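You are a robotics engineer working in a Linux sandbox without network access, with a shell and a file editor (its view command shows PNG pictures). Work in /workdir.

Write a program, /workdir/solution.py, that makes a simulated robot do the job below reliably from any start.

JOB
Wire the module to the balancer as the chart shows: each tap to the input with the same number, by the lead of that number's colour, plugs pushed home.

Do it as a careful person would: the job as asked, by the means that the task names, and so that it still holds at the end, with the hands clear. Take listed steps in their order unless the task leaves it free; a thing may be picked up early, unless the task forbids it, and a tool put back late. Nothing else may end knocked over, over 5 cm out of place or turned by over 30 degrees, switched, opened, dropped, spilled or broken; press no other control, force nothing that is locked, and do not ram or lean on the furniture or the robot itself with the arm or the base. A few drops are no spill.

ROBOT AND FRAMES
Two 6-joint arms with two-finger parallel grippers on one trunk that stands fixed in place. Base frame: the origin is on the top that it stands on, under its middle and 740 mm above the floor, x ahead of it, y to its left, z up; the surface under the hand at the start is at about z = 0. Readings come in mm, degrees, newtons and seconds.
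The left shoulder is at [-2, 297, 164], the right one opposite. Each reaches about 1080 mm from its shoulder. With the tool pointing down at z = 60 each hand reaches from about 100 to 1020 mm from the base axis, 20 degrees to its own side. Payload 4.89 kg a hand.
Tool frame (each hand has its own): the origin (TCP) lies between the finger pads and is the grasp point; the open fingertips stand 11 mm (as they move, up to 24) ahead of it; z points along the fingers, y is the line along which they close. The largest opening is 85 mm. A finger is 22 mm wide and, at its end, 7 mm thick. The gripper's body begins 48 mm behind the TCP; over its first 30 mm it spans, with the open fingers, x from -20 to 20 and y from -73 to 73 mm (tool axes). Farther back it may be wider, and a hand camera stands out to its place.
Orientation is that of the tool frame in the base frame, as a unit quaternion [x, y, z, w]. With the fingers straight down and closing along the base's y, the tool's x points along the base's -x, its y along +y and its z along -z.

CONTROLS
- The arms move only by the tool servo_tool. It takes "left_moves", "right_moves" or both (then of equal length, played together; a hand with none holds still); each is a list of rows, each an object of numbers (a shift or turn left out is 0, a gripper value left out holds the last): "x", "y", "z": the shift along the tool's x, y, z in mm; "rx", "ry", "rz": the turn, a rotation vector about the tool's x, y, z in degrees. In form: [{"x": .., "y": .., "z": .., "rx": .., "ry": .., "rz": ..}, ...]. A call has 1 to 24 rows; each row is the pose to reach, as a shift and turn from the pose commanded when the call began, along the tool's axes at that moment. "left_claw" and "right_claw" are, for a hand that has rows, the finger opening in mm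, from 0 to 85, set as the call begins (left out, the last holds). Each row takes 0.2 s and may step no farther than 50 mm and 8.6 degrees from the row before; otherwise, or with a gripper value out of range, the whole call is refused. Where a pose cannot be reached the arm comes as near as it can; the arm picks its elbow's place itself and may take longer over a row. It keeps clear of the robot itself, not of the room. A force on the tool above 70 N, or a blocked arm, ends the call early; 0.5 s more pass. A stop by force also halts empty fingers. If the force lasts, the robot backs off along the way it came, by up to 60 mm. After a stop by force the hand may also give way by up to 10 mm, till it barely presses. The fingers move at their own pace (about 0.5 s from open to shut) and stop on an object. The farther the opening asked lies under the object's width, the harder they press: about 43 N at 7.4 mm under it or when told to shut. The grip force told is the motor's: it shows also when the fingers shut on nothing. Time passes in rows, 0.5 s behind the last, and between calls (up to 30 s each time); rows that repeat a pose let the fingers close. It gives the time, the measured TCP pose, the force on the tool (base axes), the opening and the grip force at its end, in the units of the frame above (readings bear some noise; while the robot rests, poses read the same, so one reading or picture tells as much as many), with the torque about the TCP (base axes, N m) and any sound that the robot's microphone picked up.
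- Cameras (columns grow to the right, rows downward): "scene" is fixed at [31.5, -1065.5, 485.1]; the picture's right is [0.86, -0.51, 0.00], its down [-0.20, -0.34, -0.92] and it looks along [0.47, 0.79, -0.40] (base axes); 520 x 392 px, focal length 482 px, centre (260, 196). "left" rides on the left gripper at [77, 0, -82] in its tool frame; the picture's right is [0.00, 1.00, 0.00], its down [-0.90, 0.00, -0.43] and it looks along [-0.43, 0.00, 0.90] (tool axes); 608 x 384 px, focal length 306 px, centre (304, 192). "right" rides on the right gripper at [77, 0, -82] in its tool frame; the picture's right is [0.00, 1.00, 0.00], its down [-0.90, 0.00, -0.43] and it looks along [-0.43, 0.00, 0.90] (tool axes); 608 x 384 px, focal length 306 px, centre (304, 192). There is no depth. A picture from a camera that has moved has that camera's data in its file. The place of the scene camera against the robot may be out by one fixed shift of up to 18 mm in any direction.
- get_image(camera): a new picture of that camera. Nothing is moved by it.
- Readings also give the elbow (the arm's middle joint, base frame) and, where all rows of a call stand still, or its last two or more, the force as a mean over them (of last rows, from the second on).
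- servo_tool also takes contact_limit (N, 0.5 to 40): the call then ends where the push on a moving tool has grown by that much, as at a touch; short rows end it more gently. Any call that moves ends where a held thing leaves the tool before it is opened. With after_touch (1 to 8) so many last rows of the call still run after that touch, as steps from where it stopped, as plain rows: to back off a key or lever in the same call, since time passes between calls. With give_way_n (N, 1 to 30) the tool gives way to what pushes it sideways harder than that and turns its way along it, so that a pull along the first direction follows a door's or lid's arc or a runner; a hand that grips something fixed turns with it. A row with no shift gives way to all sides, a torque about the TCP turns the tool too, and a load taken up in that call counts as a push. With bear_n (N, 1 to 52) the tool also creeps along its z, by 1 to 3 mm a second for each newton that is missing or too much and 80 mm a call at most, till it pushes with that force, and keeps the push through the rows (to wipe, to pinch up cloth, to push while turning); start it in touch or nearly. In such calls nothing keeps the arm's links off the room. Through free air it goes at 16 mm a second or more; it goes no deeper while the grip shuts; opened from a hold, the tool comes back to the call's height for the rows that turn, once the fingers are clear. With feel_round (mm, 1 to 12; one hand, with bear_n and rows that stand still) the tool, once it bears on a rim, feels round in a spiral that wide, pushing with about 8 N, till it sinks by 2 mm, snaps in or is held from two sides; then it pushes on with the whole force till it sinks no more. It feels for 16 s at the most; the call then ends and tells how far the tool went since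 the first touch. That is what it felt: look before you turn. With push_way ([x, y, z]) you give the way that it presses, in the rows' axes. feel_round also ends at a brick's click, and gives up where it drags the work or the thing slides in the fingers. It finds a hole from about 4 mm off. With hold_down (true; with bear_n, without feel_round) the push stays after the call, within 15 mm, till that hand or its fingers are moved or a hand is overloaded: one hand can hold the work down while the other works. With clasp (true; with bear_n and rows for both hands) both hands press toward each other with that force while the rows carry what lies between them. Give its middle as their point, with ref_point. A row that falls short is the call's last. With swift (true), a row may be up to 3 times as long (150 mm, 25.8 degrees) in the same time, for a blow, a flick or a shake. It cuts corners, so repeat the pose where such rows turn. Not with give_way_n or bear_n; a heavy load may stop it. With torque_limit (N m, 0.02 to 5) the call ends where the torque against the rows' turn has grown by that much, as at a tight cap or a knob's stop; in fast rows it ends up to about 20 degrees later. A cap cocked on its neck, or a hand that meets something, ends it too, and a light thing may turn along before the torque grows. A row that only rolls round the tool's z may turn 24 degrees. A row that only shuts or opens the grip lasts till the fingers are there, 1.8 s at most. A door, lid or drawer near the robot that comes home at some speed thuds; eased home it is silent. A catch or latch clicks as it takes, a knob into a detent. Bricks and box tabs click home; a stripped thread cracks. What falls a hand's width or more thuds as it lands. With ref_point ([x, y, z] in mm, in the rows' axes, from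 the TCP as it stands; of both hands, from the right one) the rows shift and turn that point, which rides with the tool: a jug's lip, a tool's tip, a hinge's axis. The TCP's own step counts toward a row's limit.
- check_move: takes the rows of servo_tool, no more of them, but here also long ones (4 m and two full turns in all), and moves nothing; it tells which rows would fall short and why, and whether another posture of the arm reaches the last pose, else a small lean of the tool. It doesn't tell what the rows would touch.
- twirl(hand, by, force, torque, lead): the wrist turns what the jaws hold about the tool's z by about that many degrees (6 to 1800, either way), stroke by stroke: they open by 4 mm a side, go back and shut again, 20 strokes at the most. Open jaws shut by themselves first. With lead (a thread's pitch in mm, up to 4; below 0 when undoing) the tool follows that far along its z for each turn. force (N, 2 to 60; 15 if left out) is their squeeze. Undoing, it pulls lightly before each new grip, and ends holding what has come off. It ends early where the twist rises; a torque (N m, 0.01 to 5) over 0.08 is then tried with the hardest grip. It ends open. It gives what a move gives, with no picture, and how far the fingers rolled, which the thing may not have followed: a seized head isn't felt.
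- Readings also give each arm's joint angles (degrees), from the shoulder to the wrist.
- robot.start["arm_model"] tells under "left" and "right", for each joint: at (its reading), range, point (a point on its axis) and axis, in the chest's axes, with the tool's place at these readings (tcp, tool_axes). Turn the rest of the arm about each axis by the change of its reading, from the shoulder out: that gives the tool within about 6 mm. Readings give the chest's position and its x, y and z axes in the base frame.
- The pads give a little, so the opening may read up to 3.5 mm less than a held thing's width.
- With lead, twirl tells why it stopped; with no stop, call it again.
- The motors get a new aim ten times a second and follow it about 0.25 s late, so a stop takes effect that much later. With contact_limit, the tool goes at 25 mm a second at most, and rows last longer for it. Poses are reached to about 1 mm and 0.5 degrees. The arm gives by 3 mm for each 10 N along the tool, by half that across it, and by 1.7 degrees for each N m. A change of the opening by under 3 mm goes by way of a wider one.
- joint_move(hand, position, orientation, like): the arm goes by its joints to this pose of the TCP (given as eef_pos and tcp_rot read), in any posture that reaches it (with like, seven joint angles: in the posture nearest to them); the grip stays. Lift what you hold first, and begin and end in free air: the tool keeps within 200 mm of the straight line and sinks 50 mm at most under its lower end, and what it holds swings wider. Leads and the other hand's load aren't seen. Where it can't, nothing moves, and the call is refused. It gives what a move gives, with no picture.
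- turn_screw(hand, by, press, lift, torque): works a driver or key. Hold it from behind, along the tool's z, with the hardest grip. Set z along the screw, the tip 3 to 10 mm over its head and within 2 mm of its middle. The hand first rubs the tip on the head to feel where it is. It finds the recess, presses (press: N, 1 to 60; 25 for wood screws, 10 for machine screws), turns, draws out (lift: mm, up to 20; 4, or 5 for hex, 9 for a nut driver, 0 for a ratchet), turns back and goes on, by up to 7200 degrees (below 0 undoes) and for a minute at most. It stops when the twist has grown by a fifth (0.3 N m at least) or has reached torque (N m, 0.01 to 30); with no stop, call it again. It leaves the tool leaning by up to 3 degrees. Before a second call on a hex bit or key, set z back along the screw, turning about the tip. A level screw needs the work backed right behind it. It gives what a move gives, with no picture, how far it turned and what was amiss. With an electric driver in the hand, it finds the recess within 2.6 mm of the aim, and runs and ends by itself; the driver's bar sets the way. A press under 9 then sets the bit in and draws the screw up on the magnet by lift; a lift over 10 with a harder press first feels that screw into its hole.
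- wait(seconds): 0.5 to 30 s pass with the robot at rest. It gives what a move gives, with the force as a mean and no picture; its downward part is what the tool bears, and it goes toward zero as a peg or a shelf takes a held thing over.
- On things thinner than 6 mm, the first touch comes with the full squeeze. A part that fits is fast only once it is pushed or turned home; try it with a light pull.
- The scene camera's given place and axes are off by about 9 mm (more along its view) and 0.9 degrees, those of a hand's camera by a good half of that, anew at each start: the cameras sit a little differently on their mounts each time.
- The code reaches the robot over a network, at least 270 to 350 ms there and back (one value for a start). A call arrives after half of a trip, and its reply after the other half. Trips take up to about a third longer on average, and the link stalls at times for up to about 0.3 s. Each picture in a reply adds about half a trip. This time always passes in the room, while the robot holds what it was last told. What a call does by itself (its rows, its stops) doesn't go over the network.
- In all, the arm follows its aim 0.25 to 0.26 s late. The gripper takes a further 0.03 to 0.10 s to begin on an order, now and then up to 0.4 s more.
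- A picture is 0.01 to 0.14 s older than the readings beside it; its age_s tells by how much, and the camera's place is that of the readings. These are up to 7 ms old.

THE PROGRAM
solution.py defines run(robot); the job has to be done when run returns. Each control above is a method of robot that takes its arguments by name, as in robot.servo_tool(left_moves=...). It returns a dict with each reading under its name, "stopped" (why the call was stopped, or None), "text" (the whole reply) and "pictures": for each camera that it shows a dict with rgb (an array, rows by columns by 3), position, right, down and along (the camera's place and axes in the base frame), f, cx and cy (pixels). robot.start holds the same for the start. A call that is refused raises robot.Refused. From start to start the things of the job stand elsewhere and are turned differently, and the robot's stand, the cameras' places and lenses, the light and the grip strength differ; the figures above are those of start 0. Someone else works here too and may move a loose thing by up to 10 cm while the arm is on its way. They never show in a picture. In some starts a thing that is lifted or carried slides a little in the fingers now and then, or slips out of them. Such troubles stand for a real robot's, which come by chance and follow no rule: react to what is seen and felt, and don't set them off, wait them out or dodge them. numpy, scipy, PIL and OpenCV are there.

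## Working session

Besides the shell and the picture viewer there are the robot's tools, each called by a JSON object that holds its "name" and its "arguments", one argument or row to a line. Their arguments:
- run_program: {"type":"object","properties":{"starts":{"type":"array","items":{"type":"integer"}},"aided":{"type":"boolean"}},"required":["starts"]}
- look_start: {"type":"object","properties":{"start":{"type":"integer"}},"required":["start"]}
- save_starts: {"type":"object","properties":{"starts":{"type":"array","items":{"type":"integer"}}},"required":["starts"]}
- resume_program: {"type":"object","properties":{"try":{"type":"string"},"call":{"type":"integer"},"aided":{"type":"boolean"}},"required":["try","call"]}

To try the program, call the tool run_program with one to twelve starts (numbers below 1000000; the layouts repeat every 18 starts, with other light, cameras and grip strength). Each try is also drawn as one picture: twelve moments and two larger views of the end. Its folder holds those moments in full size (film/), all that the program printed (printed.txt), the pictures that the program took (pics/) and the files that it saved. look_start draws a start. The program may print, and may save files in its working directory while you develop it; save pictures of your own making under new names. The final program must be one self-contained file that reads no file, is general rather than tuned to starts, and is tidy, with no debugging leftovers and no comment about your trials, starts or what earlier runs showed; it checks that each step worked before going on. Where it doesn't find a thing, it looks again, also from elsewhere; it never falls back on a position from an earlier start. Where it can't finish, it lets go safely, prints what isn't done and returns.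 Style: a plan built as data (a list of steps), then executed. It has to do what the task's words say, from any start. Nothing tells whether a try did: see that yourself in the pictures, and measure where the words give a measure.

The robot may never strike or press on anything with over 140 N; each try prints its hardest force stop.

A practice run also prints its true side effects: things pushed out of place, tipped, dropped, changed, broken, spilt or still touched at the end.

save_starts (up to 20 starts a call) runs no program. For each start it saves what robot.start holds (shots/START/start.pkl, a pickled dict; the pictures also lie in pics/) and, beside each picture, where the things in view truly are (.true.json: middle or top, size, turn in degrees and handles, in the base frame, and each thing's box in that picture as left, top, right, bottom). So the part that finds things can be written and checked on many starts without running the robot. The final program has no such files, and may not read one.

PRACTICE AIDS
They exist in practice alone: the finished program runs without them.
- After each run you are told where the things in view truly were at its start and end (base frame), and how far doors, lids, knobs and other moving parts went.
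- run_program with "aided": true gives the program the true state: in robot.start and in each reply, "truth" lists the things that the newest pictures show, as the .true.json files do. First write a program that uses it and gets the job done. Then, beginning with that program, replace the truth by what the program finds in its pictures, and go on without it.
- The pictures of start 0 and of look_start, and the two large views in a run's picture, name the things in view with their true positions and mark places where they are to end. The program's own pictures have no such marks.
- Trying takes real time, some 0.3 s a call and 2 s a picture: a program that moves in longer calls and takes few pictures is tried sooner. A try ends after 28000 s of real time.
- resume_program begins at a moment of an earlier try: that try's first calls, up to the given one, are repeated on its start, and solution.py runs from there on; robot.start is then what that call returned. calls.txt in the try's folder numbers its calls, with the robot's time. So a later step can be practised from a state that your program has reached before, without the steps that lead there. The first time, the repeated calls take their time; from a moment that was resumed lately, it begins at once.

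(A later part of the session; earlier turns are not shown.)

```bash
cd /workdir && cat src/p8_hands.py
```

```text
# ---------------------------------------------------------------- handling

PUSH_LIMIT, HOVER, RELEASE, WELCOME = 22.0, 48.0, 20.5, 30.0


class Handler:
    """Takes, passes, carries and seats one plug at a time."""

    def __init__(self, rig, bench):
        self.rig, self.bench = rig, bench
        self.hand = self.kind = self.colour = self.grip = None

    def plug(self):
        return self.rig.at[self.hand] @ self.grip

    def hang(self):
        """How much lead there is between the fingers and the plug."""
        return distance(self.grip[:3, 3], UP * TIP) if self.kind == "lead" else 0.0

    def seating(self, hand, grip, socket):
        """The yaw at which this hand can seat a plug that it holds like this, and the cost; None if there is none."""
        for yaw, cost in ((0, 0), (-12, 1), (12, 1), (180, 6), (168, 7), (192, 7)):
            tool = self.bench.seated(socket, yaw) @ inverse(grip)
            if self.rig.gap(hand, [tool, shifted(tool, UP * (HOVER + PIN_LENGTH))], RELEASE, 1).min() > 0:
                return yaw, cost
        return None

    def shut(self, hand, kind):
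        low, high = WIDTHS[kind]
        return low < self.rig.claw(hand, 0) < high

    def holds(self):
        low, high = WIDTHS[self.kind]
        return max(low - 0.5, 0.5) < self.rig.opening[self.hand] < high + 1

    def check_hold(self):
        if not self.holds():
            raise Trouble(f"the plug slipped in the {self.hand} hand")

    def approach(self, hand, goal, slack):
        """Move in along the fingers, gently.  False if something was in the way."""
        rig = self.rig
        if rig.settle(hand, backed(goal, 16), 0.8, 7):
            for _ in range(2):
                short = (goal[:3, 3] - rig.at[hand][:3, 3]) @ goal[:3, 2]
                if short < 0.6 or not rig.line(hand, backed(rig.aim[hand], -short), 3.5, contact_limit=6):
                    break
        return distance(rig.at[hand][:3, 3], goal[:3, 3]) < slack

    def withdraw(self, hand, opening, by=55):
        self.rig.claw(hand, opening)
        self.rig.line(hand, backed(self.rig.aim[hand], by), 25)

    def take(self, grasp, T, colour, anchor):
        """Pick the plug up; anchor is where the other end of its lead is held fast, if it is."""
        rig, hand = self.rig, grasp.hand
        rig.park(OTHER[hand], [grasp.T, backed(grasp.T, 48)])
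        rig.travel(hand, backed(grasp.T, 48), grasp.opening)
        if not self.approach(hand, grasp.T, 3.5 if grasp.kind == "pin" else 6):
            self.withdraw(hand, grasp.opening)
            raise Trouble("the fingers met something on the way in")
        tool = rig.at[hand]
        if not self.shut(hand, grasp.kind):
            width = rig.opening[hand]
            self.withdraw(hand, max(grasp.opening, width + 5))
            raise Trouble(f"the fingers shut to {width} mm")
        self.hand, self.kind, self.colour = hand, grasp.kind, colour
        self.grip = self.centred(inverse(tool) @ T, grasp.kind)
        rig.loads[hand] = Load(np.clip(self.hang(), 25, 60), anchor, LEASH - 0.5 * self.hang())
        out = -T[:3, 2] if T[2, 2] < -0.9 and self.kind == "top" else UP
        risen = rig.line(hand, shifted(rig.aim[hand], 32 * out), 8, contact_limit=PUSH_LIMIT)
        self.check_hold()
        if not risen and rig.stopped:
            raise Trouble("the plug does not come up")

    @staticmethod
    def centred(grip, kind):
        """The grip once the pads have squared the plug up between them."""
        if kind not in PINCHED:
            return grip
        middle = PINCHED[kind].mean(axis=0)
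        x = np.cross([0, np.sign(grip[1, 1]), 0], grip[:3, 2]) if kind == "top" else grip[:3, 0]
        axes = frame(grip[:3, 2] * [1, 0, 1], x)
        return pose(carry(grip, middle) * [1, 0, 1] - axes @ middle, axes)

    def carry_to(self, goal):
        self.rig.travel(self.hand, goal)
        self.check_hold()

    def measure(self, views):
        """Find anew how the plug sits in the fingers."""
        grip, quality = fit_held(views, self.colour, self.rig.at[self.hand], self.grip, self.kind)
        if quality < 0.2 and self.kind == "pin":
            raise Trouble("the plug is not seen in the hand")
        if quality > 0.1:
            self.grip = grip

    def tow(self, stuck, side):
        """Walk the held plug outward, so that the lead drags its other plug from where it is stuck into the open."""
        x, y = self.bench.rows["balancer"][:2]
        places = np.mgrid[-100:451:50, 250:701:50, 110:111].reshape(3, -1).T * [1, side, 1] + [x, y, 0]
        dragged = places + unit(stuck - places) * np.minimum(np.linalg.norm(stuck - places, axis=1), LEASH)[:, None]
        order = np.argsort(np.linalg.norm(dragged - [x + 95, y + side * 280, 0], axis=1))
        for place, yaw in itertools.product(places[order[:40]], (0, -45, 45)):
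            with contextlib.suppress(NoWay):
                return self.carry_to(pose(place, turn(UP, yaw) @ self.rig.aim[self.hand][:3, :3]))

    def receiving_grips(self, hand, socket):
        """The grips from behind (tool in the plug's frame) with which this hand can seat the plug, with their costs."""
        ways = [(grip, self.seating(hand, inverse(grip), socket)) for grip in top_grips()]
        return [(grip, way[1] + 2.0 * (grip[0, 0] > 0)) for grip, way in ways if way is not None]

    @staticmethod
    def fitting(grips, giver, tool, T, spare):
        """Those of the receiving grips that leave the two hands this much room while the giver holds the plug at T."""
        giving = posture(giver, tool, 22)
        return [(grip, cost) for grip, cost in grips if hands_gap(giving, posture(OTHER[giver], T @ grip, WELCOME))[0] > spare]

    def meetings(self, socket):
        """Poses of the plug in the air at which the other hand can take it over, the best first."""
        rig, giver, taker = self.rig, self.hand, OTHER[self.hand]
        target, here, anchor = self.bench.seated(socket)[:3, 3], self.plug()[:3, 3], rig.loads[giver].anchor
        x, y = self.bench.rows["balancer"][:2]
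        upright = frame(UP, self.grip[2, :3]).T
        axes = np.array([frame(turn(UP, 90 * SIDE[giver] + heading) @ turn([0, 1, 0], slope) @ [1, 0, 0], -UP) @ upright
                         for heading in range(-60, 61, 20) for slope in (35, 45, 55)])
        places = np.mgrid[20:171:75, -300:301:60, 140:231:45].reshape(3, -1).T + [x, y, 0]
        cost = np.linalg.norm(places - here, axis=1) + np.linalg.norm(places - target, axis=1) + 0.6 * places[:, 2]
        cost += 2 * np.maximum((places[:, 1] - target[1]) * np.sign(target[1] - here[1]), 0)
        usable = np.min([space.gap(places) for space in rig.loose], axis=0) > 55
        if anchor is not None:
            usable &= np.linalg.norm(places - anchor, axis=1) < LEASH - 45
        found, grips = [], self.fitting(self.receiving_grips(taker, socket), giver, rig.at[giver], self.plug(), 0)
        for k in [k for k in np.argsort(cost) if usable[k] and grips]:
            poses = np.array([pose(places[k], turned) for turned in axes])
            tools = poses @ inverse(self.grip)
            giving, leaving = posture(giver, tools, 22), rig.gap(giver, tools @ pose([0, 0, -70]), 22)
            gaps = np.minimum(rig.gap(giver, tools, 22, 15), leaving)
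            swing = np.abs(giving.joints[:, 5] - rig.standing(giver).joints[0, 5])
            for grip, extra in grips:
                room = np.min([gaps] + [rig.gap(taker, poses @ backed(grip, by), WELCOME, 15, giving) for by in (0, 75)], axis=0)
                costs = cost[k] + 40 * extra + 0.2 * swing + 100 * np.abs(poses[:, 2, 2] + 0.707) - 8 * np.minimum(room, 12)
                found += [(costs[n], poses[n], grip) for n in np.argsort(costs) if room[n] > 0][:1]
            if len(found) >= 12:
                break
        return [option[1:] for option in sorted(found, key=lambda option: option[0])]

    def hand_over(self, socket):
        """Pass the plug, held by its pin, to the other hand, which takes it from behind."""
        tried = []
        for _ in range(6):
            for meeting, grip in self.meetings(socket):
                if all(distance(meeting[:3, 3], place) > 1 for place in tried):
                    tried.append(meeting[:3, 3])
                    with contextlib.suppress(NoWay):
                        self.carry_to(meeting @ inverse(self.grip))
                        return self.receive(socket, grip)
                    break
        raise Trouble("the plug could not be handed over")

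    def receive(self, socket, grip):
        rig, bench, giver, taker = self.rig, self.bench, self.hand, OTHER[self.hand]
        views = [bench.look(giver)]
        for _ in range(3):
            standby = backed(self.plug() @ grip, 70)
            rig.travel(taker, standby, WELCOME)
            views.append(bench.look(taker))
            self.measure(views)
            grips = [(cost + 0.05 * angle_between(self.plug() @ way, standby), way)
                     for way, cost in self.receiving_grips(taker, socket)
                     if rig.gap(taker, [self.plug() @ backed(way, by) for by in (0, 35, 70)], WELCOME, 5, rig.standing(giver)).min() > -3]
            if not grips:
                raise NoWay("the other hand cannot reach the plug")
            grip = min(grips, key=lambda option: option[0])[1]
            if angle_between(self.plug() @ grip, standby) < 20:
                break
        T = self.plug()
        rig.line(taker, backed(T @ grip, 40), 20)
        reached, tool = self.approach(taker, T @ grip, 5), rig.at[taker]
        if not (reached and self.shut(taker, "top")):
            self.withdraw(taker, WELCOME, 70)
            self.check_hold()
            raise NoWay("the other hand did not get hold of the plug")
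        self.hand, self.kind, self.grip = taker, "top", self.centred(inverse(tool) @ T, "top")
        rig.loads[taker] = rig.loads.pop(giver)
        self.withdraw(giver, 22, 70)
        self.check_hold()

    def inspect(self, socket):
        """Measure the grip, with the hand's own camera and from the side.  Gives the row of sockets as seen, or None."""
        bench, T = self.bench, self.plug()
        views = [bench.look(self.hand)]
        with contextlib.suppress(Trouble):
            views.append(bench.near_look(OTHER[self.hand], carry(T, [0, 0, 25]),
                                         lambda ways: 80 * np.minimum(np.abs(ways @ T[:3, 1]), 0.78), 200.0))
        rows = [bench.row_seen(view, socket.box) for view in views]
        row = next((row for row in rows if row is not None), None)
        for view, own in zip(views, rows):
            if own is not None:
                view.move(bench.seated(socket, 0, row)[:3, 3] - bench.seated(socket, 0, own)[:3, 3])
        self.measure(views)
        if socket.box == "module" and not bench.follow_module(views):
            bench.find_module_again()
        return row

    def insert(self, socket):
        """Carry the plug, held from behind, to its socket and push it home."""
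        rig, bench, hand = self.rig, self.bench, self.hand
        for _ in range(4):
            way = self.seating(hand, self.grip, socket)
            if way is None:
                raise Trouble(f"the {hand} hand cannot reach the socket")
            tool = bench.seated(socket, way[0]) @ inverse(self.grip)
            rig.park(OTHER[hand], [tool, shifted(tool, UP * 80)])
            self.carry_to(shifted(tool, UP * (HOVER + PIN_LENGTH)))
            home = bench.seated(socket, way[0], self.inspect(socket))
            if distance(home[:2, 3], self.plug()[:2, 3]) > 25:
                continue
            snaps, pops = rig.times_heard("snap"), rig.times_heard("pop")
            if self.push_in(home):
                self.let_go(RELEASE)
                if rig.times_heard("snap") > snaps and rig.times_heard("pop") == pops or self.press(socket):
                    return
                raise Trouble("the plug did not stay in its socket")
            rig.line(hand, shifted(rig.aim[hand], UP * (home[2, 3] + HOVER + PIN_LENGTH - self.plug()[2, 3])), 10)
            self.check_hold()
        raise Trouble("the plug does not go in")

    def push_in(self, home):
        """Lower the pin into the socket and push.  True if it is in, at least far enough to stand by itself."""
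        rig, hand = self.rig, self.hand

        def short():
            return self.plug()[2, 3] - home[2, 3]

        tool = home @ inverse(self.grip)
        if rig.gap(hand, tool, RELEASE, -9, rig.standing(OTHER[hand]))[0] < 0:
            rig.park(OTHER[hand], [tool])
        if not rig.settle(hand, shifted(tool, UP * (PIN_LENGTH + 3.5)), 0.55, CARRY_LIMIT):
            return False
        rig.line(hand, shifted(rig.aim[hand], UP * -11), 2, contact_limit=6)
        if short() > PIN_LENGTH - 4:
            rig.line(hand, shifted(rig.aim[hand], UP * 2))
            rig.play({hand: [rig.aim[hand]] * 2}, bear_n=16, feel_round=4, push_way=list(-rig.aim[hand][2, :3]))
        if 1 < short() < PIN_LENGTH - 4:
            rig.line(hand, shifted(rig.aim[hand], UP * -(short() + 9)), 3, contact_limit=PUSH_LIMIT)
        self.check_hold()
        return short() < 9

    def press(self, socket):
        """Push on the back of the plug in this socket with shut fingers.  True if there is one and it is home."""
        rig, home = self.rig, self.bench.seated(socket)
        for hand, side in itertools.product(sorted(HANDS, key=lambda hand: hand != nearest_hand(home[:3, 3])), (-1, 1)):
            tool = reaching(carry(home, -UP * BODY[2]), -UP, side * home[:3, 0], 0)
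            if rig.gap(hand, [tool, backed(tool, 40)], 0, 1).min() > 0:
                snaps = rig.times_heard("snap")
                rig.park(OTHER[hand], [tool, backed(tool, 40)])
                rig.travel(hand, backed(tool, 40), 0)
                rig.settle(hand, backed(tool, 18), 1.2, PUSH_LIMIT)
                for limit in (PUSH_LIMIT, 34):
                    rig.line(hand, backed(tool, -0.5 * limit), 3, contact_limit=limit)
                    height = rig.at[hand][2, 3] - tool[2, 3]
                    if height < 1.8:
                        break
                rig.line(hand, backed(tool, 50), 25)
                return -3.5 < height < 5 or rig.times_heard("snap") > snaps
        raise Trouble("no hand can press the plug")

    def let_go(self, opening):
        hand, self.hand = self.hand, None
        del self.rig.loads[hand]
        self.withdraw(hand, opening)

    def put_down(self, place, toward):
        """Lay the held plug on the mat at this place, with its lead running toward that point if the arm allows."""
        rig, hand, hang = self.rig, self.hand, self.hang()
        axes = rig.aim[hand][:3, :3]
        if self.kind == "top":
            axes = turn(np.cross(UP, self.plug()[:3, 0]) @ axes[:, 1] * axes[:, 1], 35) @ axes
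        points = np.vstack([finger_points(25)] + [carry(self.grip, OUTLINE)] * (self.kind != "lead"))
        height = 3 + 5 * (self.kind == "lead") - (points @ axes[2]).min()
        options = []
        for yaw in range(-150, 181, 30):
            turned = turn(UP, yaw) @ axes
            run = unit(turned @ (UP * TIP - self.grip[:3, 3] if hang else self.grip[:3, 0]) * [1, 1, 0])
            tool = pose((place - turned @ self.grip[:3, 3]) * [1, 1, 0] + UP * height, turned)
            above = shifted(tool, UP * max(70, hang + 20) - run * max(hang - 45, 0))
            if rig.gap(hand, [tool, above], 25, 2).min() > 0:
                options.append((0.005 * abs(yaw) - run @ unit((toward - place) * [1, 1, 0]), tool, above))
        for _, tool, above in sorted(options, key=lambda option: option[0]):
            with contextlib.suppress(NoWay):
                rig.park(OTHER[hand], [tool, above])
                self.carry_to(above)
                rig.line(hand, tool, 5, contact_limit=6)
                return self.let_go(25)
        raise NoWay("there is no way to lay the plug down")

    def give_up(self):
        """Lower whatever is held till it rests on something, and let it go."""
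        rig, hand = self.rig, self.hand
        if rig.opening[hand] > 0.5:
            way = [shifted(rig.aim[hand], UP * -by) for by in range(0, 300, 5)]
            way = list(itertools.takewhile(lambda T: rig.gap(hand, T, 25, 6, rig.standing(OTHER[hand]))[0] > 0, way))
            if way:
                rig.play({hand: way}, contact_limit=5)
        self.let_go(25)
```

```bash
cd /workdir && cat src/p1_body.py src/p2_rig.py
```

```text
"""Wire the module to the balancer: eight leads, sixteen right-angle banana plugs.

A plug that stands is taken from above.  A plug that lies is taken by its pin and passed
in the air to the other hand, which then holds it pin-down.  A plug that cannot be taken
either way is first moved to a free place.  Lengths are in mm, poses are 4 x 4 matrices.
"""
import contextlib
import functools
import itertools
from collections import namedtuple

import cv2
import numpy as np
from scipy import ndimage
from scipy.optimize import least_squares, linear_sum_assignment
from scipy.spatial.transform import Rotation

HANDS = ("left", "right")
OTHER = {"left": "right", "right": "left"}
SIDE = {"left": 1.0, "right": -1.0}
UP = np.array([0.0, 0.0, 1.0])
DOWN = np.diag([-1.0, 1.0, -1.0])


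class Trouble(Exception):
    """A step did not work out; the caller looks again and tries another way."""


class NoWay(Trouble):
    """A hand has no clear way to where it is wanted."""


# ---------------------------------------------------------------- poses

def pose(position=(0, 0, 0), axes=np.eye(3)):
    T = np.eye(4)
    T[:3, :3], T[:3, 3] = axes, position
    return T


def turn(axis, degrees):
    return Rotation.from_rotvec(unit(axis) * degrees, degrees=True).as_matrix()


def unit(v):
    v = np.asarray(v, float)
    return v / (np.linalg.norm(v, axis=-1, keepdims=True) + 1e-12)


def frame(z, x):
    """Axes with the given z, and x as near to the given one as it can be."""
    z = unit(z)
    x = unit(x - z * np.dot(x, z))
    return np.column_stack([x, np.cross(z, x), z])


def inverse(T):
    return pose(-T[:3, :3].T @ T[:3, 3], T[:3, :3].T)


def carry(T, points):
    return np.asarray(points) @ T[:3, :3].T + T[:3, 3]


def shifted(T, by):
    return pose(T[:3, 3] + by, T[:3, :3])


def backed(T, by):
    return shifted(T, -by * T[:3, 2])


def jiggled(poses, spread, random):
    """Each pose shifted and turned at random along its own axes; the spread is in mm and degrees."""
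    steps = random.normal(size=(len(poses), 6)) * spread * random.uniform(0.2, 1.3, (len(poses), 1))
    change = np.tile(np.eye(4), (len(poses), 1, 1))
    change[:, :3, :3], change[:, :3, 3] = Rotation.from_rotvec(steps[:, 3:], degrees=True).as_matrix(), steps[:, :3]
    return poses @ change


def angle_between(A, B):
    return np.degrees(np.arccos(np.clip((np.sum(A[..., :3, :3] * B[..., :3, :3], axis=(-2, -1)) - 1) / 2, -1, 1)))


def distance(a, b):
    return float(np.linalg.norm(np.subtract(a, b)))


def dots(a, b):
    return np.sum(a * b, axis=-1)


class Box:
    """A solid box: the pose of its middle, its size, and the paints that parts of it could be taken for."""

    def __init__(self, T, size, paints=()):
        self.T, self.half, self.paints = T, np.asarray(size, float) / 2, paints

    def gap(self, points):
        """Signed distance of the points from the box."""
        return box_gap(np.abs((points - self.T[:3, 3]) @ self.T[:3, :3]) - self.half)

    def corners(self):
        return carry(self.T, np.array(list(itertools.product((-1, 1), repeat=3))) * self.half)

    def hit(self, eye, rays, swell=0.0):
        """How many ray lengths from the eye each ray meets the box (infinite if never), and on which face."""
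        start, rays = (eye - self.T[:3, 3]) @ self.T[:3, :3], rays @ self.T[:3, :3] + 1e-9
        middle, spread = -start / rays, (self.half + swell) / np.abs(rays)
        enter, leave = (middle - spread).max(axis=-1), (middle + spread).min(axis=-1)
        return np.where((enter < leave) & (enter > 0), enter, np.inf), (middle - spread).argmax(axis=-1)


def box_gap(beyond):
    """Signed distance from a box, given how far a point is beyond its faces along each axis."""
    return np.linalg.norm(np.maximum(beyond, 0), axis=-1) + np.minimum(beyond.max(axis=-1), 0)


# ---------------------------------------------------------------- the robot's body

SHOULDER = np.array([60.0, -420.0, 164.0])
UPPER_ARM, FOREARM, WRIST_ASIDE, WRIST_OUT, TOOL_LENGTH = 425.0, 392.0, 134.0, 100.0, 242.0
JOINT_LOW = np.array([-165, -90, 12, -60, 14, -172])
JOINT_HIGH = np.array([165, 105, 158, 265, 166, 172])
LINK_RADII = np.array([80, 68, 64, 50, 48, 48, 48, 50, 62, 62, 44, 42, 42, 42, 44, 44, 44, 44, 44, 42, 42])
FOOT_BALLS = 2
JOINT_SWEEP = np.array([10.0, 10.0, 7.0, 5.0, 4.5, 2.0])


def solve_arm(hand, poses):
    """Joint angles, how far they are within the arm's limits, and the middles of balls that cover its links."""
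    poses = np.asarray(poses).reshape(-1, 4, 4)
    mirror = np.array([1.0, -SIDE[hand], 1.0])
    x, z, p = (poses[:, :3, k] * mirror for k in (0, 2, 3))
    wrist = p - TOOL_LENGTH * z - SHOULDER
    radius = np.hypot(wrist[:, 0], wrist[:, 1])
    q1 = np.arctan2(wrist[:, 1], wrist[:, 0]) - np.arcsin(np.minimum(WRIST_ASIDE / radius, 1))
    out = np.column_stack([np.cos(q1), np.sin(q1), 0 * q1])
    aside = np.cross(UP, out)
    n = unit(np.cross(z, aside))
    end = wrist - WRIST_OUT * n - WRIST_ASIDE * aside
    far, high = dots(end, out), end[:, 2]
    bend = (far ** 2 + high ** 2 - UPPER_ARM ** 2 - FOREARM ** 2) / (2 * UPPER_ARM * FOREARM)
    q3 = np.arccos(np.clip(bend, -1, 1))
    q2 = np.arctan2(far, high) - np.arctan2(FOREARM * np.sin(q3), UPPER_ARM + FOREARM * np.cos(q3))
    q4 = q2 + q3 + np.arctan2(n[:, 2], dots(n, out))
    q5 = np.arccos(np.clip(dots(z, aside), -1, 1))
    q6 = np.arctan2(dots(np.cross(-n, x), z), dots(-n, x))
    q = np.degrees(np.column_stack([q1, q2, q3, q4, q5, q6]))
    slack = np.minimum(radius - WRIST_ASIDE - 25, 10 * np.minimum(q - JOINT_LOW, JOINT_HIGH - q).min(axis=1))
    elbow = UPPER_ARM * (np.sin(q2)[:, None] * out + np.cos(q2)[:, None] * UP)
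    balls = [0 * out - 110 * UP, 0 * out]
    balls += [138 * aside + t * elbow for t in np.linspace(0, 1, 7)]
    balls += [elbow + t * (end - elbow) for t in np.linspace(0, 1, 6)]
    balls += [end - 20 * aside, end + 70 * aside, wrist - 115 * n, wrist - 15 * z, wrist + 40 * z, wrist + 85 * z]
    return q, slack, (np.stack(balls, axis=1) + SHOULDER) * mirror


def place_tool(hand, joints):
    """The poses of the tool at these joint angles."""
    q1, q2, q3, q4, q5, q6 = np.radians(joints).T[..., None]
    out = np.hstack([np.cos(q1), np.sin(q1), 0 * q1])
    aside = np.cross(UP, out)
    n = np.cos(q4 - q2 - q3) * out + np.sin(q4 - q2 - q3) * UP
    z = np.cos(q5) * aside + np.sin(q5) * np.cross(aside, n)
    x = -np.cos(q6) * n - np.sin(q6) * np.cross(z, n)
    end = sum(length * (np.sin(q) * out + np.cos(q) * UP) for length, q in ((UPPER_ARM, q2), (FOREARM, q2 + q3)))
    p = SHOULDER + end + WRIST_OUT * n + WRIST_ASIDE * aside + TOOL_LENGTH * z
    x, z, p = (v * [1, -SIDE[hand], 1] for v in (x, z, p))
    poses = np.tile(np.eye(4), (len(p), 1, 1))
    poses[:, :3] = np.stack([x, np.cross(z, x), z, p], axis=2)
    return poses


def fingertip(opening):
    """How far the fingertips stand ahead of the TCP."""
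    return 23.8 - 57.0 + np.sqrt(57.0 ** 2 - max(opening / 2 - 5, 0) ** 2)


@functools.cache
def hand_balls(opening):
    """Balls that cover the hand, as rows of x, y, z, radius in the tool frame; the fingers come first."""
    h, tip = opening / 2, fingertip(opening)
    balls = []
    for s in (-1, 1):
        balls += [(x, s * (h + 3.2), tip - z, 3.2) for x in (-8, 0, 8) for z in (3.2, 12, 24)]
        balls += [(x, s * (h + 9), tip - z, 4.2) for x in (-4, 4) for z in (10, 22, 34)]
    for s in (-1, 1):
        balls += [(x, s * (h + y), tip - z, 10) for x in (-5, 5) for y, z in ((8, 46), (23, 51))]
        balls += [(0, s * (h / 2 + 38), -50, 15), (0, s * (h / 4 + 52), -72, 15), (0, s * (h / 2 + 10), -52, 20)]
    balls += [(0, -22, -82, 24), (0, 22, -82, 24), (0, 0, -128, 42), (-42, 0, -94, 20), (-42, 0, -114, 20),
              (81, 0, -101, 23), (53, 0, -116, 10)]
    return np.array(balls, float)


FINGER_BALLS = 30
COARSE_BALLS = np.r_[0:FINGER_BALLS:4, FINGER_BALLS:len(hand_balls(0))]


def finger_blocks(opening):
    """Middles and sizes of the blocks that make up the finger on the tool's +y side."""
    h, tip = opening / 2, fingertip(opening)
    spans = np.array([[[-11, h, tip - 38], [11, h + 6.5, tip]], [[-8, h, tip - 42], [8, h + 13, tip - 6]],
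                      [[-15, h, tip - 62], [15, h + 33, tip - 42]], [[-20, -20, -150], [20, 70, tip - 62]]])
    return zip(spans.mean(axis=1), spans[:, 1] - spans[:, 0])


def hand_gap(points, opening):
    """Distance of points (tool frame) from the fingers and their linkage."""
    folded = np.concatenate([np.abs(points[..., :2]), points[..., 2:]], axis=-1)
    return np.min([box_gap(np.abs(folded - middle) - size / 2) for middle, size in finger_blocks(opening)], axis=0)


Posture = namedtuple("Posture", "joints slack links hand radii")


def posture(hand, poses, opening):
    poses = np.asarray(poses).reshape(-1, 4, 4)
    joints, slack, links = solve_arm(hand, poses)
    balls = hand_balls(round(opening))
    placed = balls[:, :3] @ poses[:, :3, :3].transpose(0, 2, 1) + poses[:, None, :3, 3]
    return Posture(joints, slack, links, placed, balls[:, 3])


def ball_gap(a, radii_a, b, radii_b):
    """For each pose, the least distance between two sets of balls."""
    squares = dots(a, a)[:, :, None] + dots(b, b)[:, None, :] - 2 * a @ b.transpose(0, 2, 1)
    return (np.sqrt(np.maximum(squares, 0)) - radii_a[:, None] - radii_b).min(axis=(1, 2))


MAST = np.array([[10, 0, 35, 70], [-50, 0, 90, 60]] + [[-80 - 22 * k, 0, 160 + 70 * k, 45] for k in range(10)], float)


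def self_gap(a):
    """How far the hand and wrist are from their own arm and from the mast, beyond what they must keep."""
    ends = np.concatenate([a.hand[:, 3::6], a.hand[:, -7:], a.links[:, -6:]], axis=1)
    radii = np.concatenate([a.radii[3::6], a.radii[-7:], LINK_RADII[-6:]])
    own = ball_gap(ends, radii, a.links[:, :7], LINK_RADII[:7]) - 22
    forearm = ball_gap(a.hand[:, -7:], a.radii[-7:], a.links[:, 9:14], LINK_RADII[9:14]) - 12
    body = np.concatenate([ends, a.links[:, FOOT_BALLS:-6]], axis=1)
    mast = ball_gap(body, np.concatenate([radii, LINK_RADII[FOOT_BALLS:-6]]), MAST[None, :, :3], MAST[:, 3]) - 15
    return np.minimum(np.minimum(own, forearm), mast)


def hands_gap(a, b):
    """How far two hands are from each other, beyond what they must keep; fingers may meet."""
    n = FINGER_BALLS
    return np.minimum(ball_gap(a.hand[:, n:], a.radii[n:], b.hand, b.radii),
                      ball_gap(a.hand[:, :n], a.radii[:n], b.hand[:, n:], b.radii[n:])) - 6


def arms_gap(a, b):
    """How far two arms are from each other, beyond what they must keep."""
    return np.min([hands_gap(a, b), ball_gap(a.links, LINK_RADII, b.links, LINK_RADII) - 30,
                   ball_gap(a.links, LINK_RADII, b.hand[:, COARSE_BALLS], b.radii[COARSE_BALLS]) - 25,
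                   ball_gap(a.hand[:, COARSE_BALLS], a.radii[COARSE_BALLS], b.links, LINK_RADII) - 25], axis=0)


def room_gap(a, solids, margin):
    """How far an arm is from the bench and the solids, beyond the margin (links keep more)."""
    middles = np.concatenate([a.hand, a.links[:, FOOT_BALLS + 1:]], axis=1)
    radii = np.concatenate([a.radii, LINK_RADII[FOOT_BALLS + 1:] + 15])
    radii = radii + np.reshape(margin, (-1, 1)) * (np.arange(len(radii)) < len(a.radii))
    gap = (middles[..., 2] - radii).min(axis=1)
    for solid in solids:
        gap = np.minimum(gap, (solid.gap(middles) - radii).min(axis=1))
    return gap


# ---------------------------------------------------------------- moving

STEP_MM, STEP_DEGREES = 46.0, 8.3
SWIFT_MM, SWIFT_DEGREES = 75.0, 17.0
LEASH, CARRY_LIMIT = 335.0, 9.0
PARKING = {hand: [pose([x, SIDE[hand] * y, z], DOWN) for x, y, z in
                  ((400, 370, 380), (400, 520, 380), (430, 220, 400), (370, 380, 580), (330, 660, 560), (200, 200, 580),
                   (130, 760, 480))]
           for hand in HANDS}
Load = namedtuple("Load", "clearance anchor leash")


def straight(A, B, step=STEP_MM):
    """Poses on the straight line from A (left out) to B."""
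    count = int(max(distance(A[:3, 3], B[:3, 3]) / step, angle_between(A, B) / STEP_DEGREES)) + 1
    swing = Rotation.from_matrix(A[:3, :3].T @ B[:3, :3]).as_rotvec()
    return [pose(A[:3, 3] + t * (B[:3, 3] - A[:3, 3]), A[:3, :3] @ Rotation.from_rotvec(t * swing).as_matrix())
            for t in np.arange(1, count + 1) / count]


def sweep(a, b):
    """Roughly how far the hand moves between two sets of joint angles."""
    return np.linalg.norm((a - b) * JOINT_SWEEP, axis=-1)


def joint_line(a, b, step=22.0):
    return np.linspace(a, b, int(sweep(a, b) / step) + 2)[1:]


def joint_path(hand, a, b, step, degrees):
    """Poses of the tool, at most so far apart, as the joints turn evenly from a (left out) to b."""
    poses = place_tool(hand, np.linspace(a, b, 21))
    longest = max(np.linalg.norm(np.diff(poses[:, :3, 3], axis=0), axis=1).max() / step,
                  angle_between(poses[1:], poses[:-1]).max() / degrees)
    return list(place_tool(hand, np.linspace(a, b, int(20 * longest) + 2)[1:]))


def explore(start, goal, allowed, patience, random):
    """Joint angles that lead from start to goal in allowed lines, found by growing a tree from each; or None."""
    trees = [[[start]], [[goal]]]
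    for count in range(patience):
        branches, own = {}, count % 2
        target = trees[own][random.integers(len(trees[own]))][-1]
        target = target + random.normal(size=6) * random.choice([25, 60, 130, 260]) / JOINT_SWEEP
        for k in (own, 1 - own):
            branch = trees[k][sweep(np.array([branch[-1] for branch in trees[k]]), target).argmin()]
            line = joint_line(branch[-1], target)
            free = np.cumprod(allowed(line)).sum()
            if free == len(line) or free > 2:
                target = line[-1] if free == len(line) else line[free - 2]
                branches[k] = branch + [target]
                trees[k].append(branches[k])
            if k not in branches:
                break
        else:
            if free == len(line):
                stops = branches[0] + branches[1][-2::-1]
                kept = [0]
                while kept[-1] < len(stops) - 1:
                    kept.append(next(k for k in range(len(stops) - 1, 0, -1)
                                     if k == kept[-1] + 1 or allowed(joint_line(stops[kept[-1]], stops[k])).all()))
                return [stops[k] for k in kept]
    return None


class Rig:
    """The two arms: their readings, and moves that keep clear of the room and of each other."""

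    def __init__(self, robot):
        self.robot = robot
        self.solids, self.loose, self.aside, self.loads, self.mat = [], [], {}, {}, {}
        self.at, self.opening, self.force = {}, {}, {}
        self.heard, self.stopped, self.random = [], None, np.random.default_rng(0)
        self.mount = {hand: (np.eye(4), np.zeros(3)) for hand in HANDS}
        self.read(robot.start)
        self.aim = dict(self.at)

    def read(self, reply):
        for hand in HANDS:
            axes = Rotation.from_quat(reply[hand + "_tcp_rot"]).as_matrix()
            self.at[hand] = pose(reply[hand + "_eef_pos"] + self.mount[hand][1], axes)
            self.opening[hand] = reply[hand + "_grip_width"]
            self.force[hand] = np.array(reply[hand + "_wrist_force"])

    def adopt(self, mounts):
        """Take over each camera's place on its hand and each arm's shift against the bench."""
        for hand in HANDS:
            change = mounts[hand][1] - self.mount[hand][1]
            self.at[hand], self.aim[hand] = shifted(self.at[hand], change), shifted(self.aim[hand], change)
        self.mount = mounts

    def times_heard(self, sound):
        return sum(line.count(sound) for line in self.heard)

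    def picture(self, hand):
        return View(hand, self.robot.get_image(camera=hand)["pictures"][hand], self)

    def play(self, paths, claws=None, **options):
        """Run the hands along their lists of poses.  True if they came to the ends."""
        count = max(len(path) for path in paths.values())
        paths = {hand: list(path) + [path[-1]] * (count - len(path)) for hand, path in paths.items()}
        arguments = {hand + "_claw": float(opening) for hand, opening in (claws or {}).items()}
        first = 0
        while first < count:
            last = first + 1
            while last < min(count, first + 24) and all(
                    angle_between(self.aim[hand], path[last]) < 165 for hand, path in paths.items()):
                last += 1
            for hand, path in paths.items():
                arguments[hand + "_moves"] = [self.row(inverse(self.aim[hand]) @ T) for T in path[first:last]]
            try:
                reply = self.robot.servo_tool(**arguments, **options)
            except self.robot.Refused as refusal:
                raise Trouble(f"a move was refused: {refusal}")
            self.read(reply)
            self.heard += [line for line in reply["text"].splitlines() if line.startswith("heard")]
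            self.stopped = reply["stopped"]
            arrived = self.stopped is None
            for hand, path in paths.items():
                at, goal = self.at[hand], path[last - 1]
                off = max(distance(at[:3, 3], goal[:3, 3]) - 0.5 * np.linalg.norm(self.force[hand]), 3 * angle_between(at, goal))
                arrived &= off < 14
                if self.stopped and angle_between(self.aim[hand], goal) < 1 and angle_between(at, goal) < 2:
                    self.aim[hand] = pose(at[:3, 3], goal[:3, :3])
                else:
                    short = off > 4 or f"{hand} hand out of reach" in reply["text"]
                    self.aim[hand] = at if self.stopped or short or "bear_n" in options else goal
            if not arrived:
                return False
            arguments, first = {}, last
        return True

    @staticmethod
    def row(T):
        values = np.concatenate([T[:3, 3], Rotation.from_matrix(T[:3, :3]).as_rotvec(degrees=True)])
        return dict(zip(("x", "y", "z", "rx", "ry", "rz"), map(float, values)))

    def line(self, hand, goal, step=STEP_MM, **options):
        return self.play({hand: straight(self.aim[hand], goal, step)}, **options)

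    def settle(self, hand, goal, tolerance, limit):
        """Go to the goal and nudge the hand till its readings agree.  False if it touched something."""
        if not self.line(hand, goal, contact_limit=limit):
            return False
        for _ in range(5):
            error = carry(goal, [0, 0, 35]) - carry(self.at[hand], [0, 0, 35])
            if np.linalg.norm(error - 0.6 * goal[:3, 2] * (error @ goal[:3, 2])) < tolerance:
                break
            if not self.line(hand, shifted(self.aim[hand], 0.65 * error), contact_limit=limit):
                return False
        return True

    def claw(self, hand, opening):
        self.play({hand: [self.aim[hand]]}, {hand: opening})
        return self.opening[hand]

    def furnish(self, solids, loose):
        """Take note of what the arms must not touch, and of the spaces where loose leads and plugs may be."""
        self.solids, self.loose = solids, loose
        for hand in HANDS:
            parked = [posture(hand, T, 85) for T in PARKING[hand][3:6]]
            self.aside[hand] = [arm for arm in parked if room_gap(arm, solids, 8)[0] > 0]

    def gap(self, hand, poses, opening, margin=8.0, other=None):
        """For each pose, the room to spare; the other arm stands as given, or else makes way as best it can."""
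        own = posture(hand, poses, opening)
        apart = np.max([arms_gap(own, arm) for arm in ([other] if other else self.aside[OTHER[hand]])], axis=0)
        return np.min([room_gap(own, self.solids, margin), self_gap(own), apart, own.slack], axis=0)

    def headroom(self, hand, poses, opening):
        """For each pose, how far the hand is above the space where loose leads and plugs may be."""
        own = posture(hand, poses, opening)
        return np.min([(space.gap(own.hand) - own.radii).min(axis=1) for space in self.loose], axis=0)

    def standing(self, hand):
        return posture(hand, self.aim[hand], self.opening[hand])

    def corridor(self, hand, goal, opening):
        """A test of joint angles on the way to the goal: clear of all things, above the loose leads except at
        the ends, and within reach of a held lead's other end."""
        other, load = self.standing(OTHER[hand]), self.loads.get(hand, Load(0.0, None, 0.0))
        ends = np.array([self.aim[hand], goal])
        end_joints, end_headroom = solve_arm(hand, ends)[0], self.headroom(hand, ends, opening)
        cramped = min(self.gap(hand, ends[0], opening, -2, other)[0] - 1.5, 0)

        def allowed(joints):
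            poses, away = place_tool(hand, joints), sweep(joints[:, None], end_joints)
            good = self.gap(hand, poses, opening, np.minimum(0.1 * away.min(axis=1) - 2, 8), other) >= cramped * (away[:, 0] < 200)
            aside = np.linalg.norm(poses[:, None, :2, 3] - ends[:, :2, 3], axis=2)
            good &= self.headroom(hand, poses, opening) > np.minimum((end_headroom + 1.5 * aside - 12).min(axis=1), load.clearance - 6)
            if load.anchor is not None:
                leash = max(load.leash, distance(ends[0, :3, 3], load.anchor) + 15)
                good &= np.linalg.norm(poses[:, :3, 3] - load.anchor, axis=1) < leash
            return good

        return allowed

    def route(self, hand, goal, opening, patience):
        """A clear path to the goal: up, across and down if that will do, or else any that can be found."""
        allowed, clearance = self.corridor(hand, goal, opening), self.loads[hand].clearance if hand in self.loads else 0
        first, last = solve_arm(hand, [self.aim[hand], goal])[0]
        if not allowed(last[None])[0] or distance(place_tool(hand, last[None])[0], goal) > 0.1:
            return None
        ends = []
        for T in (self.aim[hand], goal):
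            raised = [shifted(T, UP * by) for by in range(0, 260, 10)]
            ends.append(raised[np.argmax(self.headroom(hand, raised, opening) > clearance + 2)])
        top = max(T[2, 3] for T in ends)
        for way in [ends] + [[shifted(T, UP * (top + rise - T[2, 3])) for T in ends] for rise in (0, 30, 80)]:
            stops = [first, *solve_arm(hand, way)[0], last]
            if allowed(np.vstack([joint_line(a, b) for a, b in itertools.pairwise(stops)])).all():
                break
        else:
            stops = explore(first, last, allowed, patience, self.random)
        if stops is None:
            return None
        steps = (STEP_MM, STEP_DEGREES) if hand in self.loads else (SWIFT_MM, SWIFT_DEGREES)
        legs = [joint_path(hand, a, b, *steps) for a, b in itertools.pairwise(stops) if sweep(a, b) > 0.01] or [[goal]]
        return [T for leg in legs for T in leg + leg[-1:] * (hand not in self.loads)]

    def go(self, hand, goal, patience, claw=None):
        """Go to the goal if there is a route: swiftly with an empty hand, feeling for a caught lead with a full one."""
        early = claw is not None and claw < self.opening[hand] + 2
        path = self.route(hand, goal, claw if early else self.opening[hand], patience)
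        if path is None:
            return False
        manner = {"contact_limit": CARRY_LIMIT} if hand in self.loads else {"swift": True}
        arrived = self.play({hand: path}, {hand: claw} if early else None, **manner)
        if self.stopped:
            raise Trouble(f"the {hand} hand was stopped on its way")
        if arrived and claw is not None and not early:
            self.claw(hand, claw)
        return arrived

    def travel(self, hand, goal, claw=None):
        """Take the hand to the goal; the other hand, if it is empty, makes way."""
        other = OTHER[hand]
        fixed = self.standing(other) if other in self.loads else None
        if self.gap(hand, goal, self.opening[hand] if claw is None else claw, -2, fixed)[0] > 0:
            for patience in (0, 100, 250):
                if patience > 100 and not self.loads:
                    self.park(hand, [self.aim[other]])
                if patience and fixed is None:
                    line = joint_line(*solve_arm(hand, [self.aim[hand], goal])[0], 120)
                    self.park(other, [*place_tool(hand, line), shifted(goal, UP * 80)])
                if self.go(hand, goal, patience, claw):
                    return
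        raise NoWay(f"the {hand} hand finds no clear way")

    def park(self, hand, wanted):
        """Take an empty hand well away from the poses that are wanted for the other one."""
        other = posture(OTHER[hand], wanted, 85)
        places = [self.aim[hand]] + [T for T in PARKING[hand] if self.gap(hand, T, 85)[0] > 0]
        merit = np.array([min(arms_gap(posture(hand, T, 85), other).min(), 120)
                          - 0.04 * distance(T[:3, 3], self.aim[hand][:3, 3]) for T in places])
        for k in itertools.takewhile(lambda k: k > 0, np.argsort(-merit)[:4]):
            if self.go(hand, places[k], 80):
                return
```

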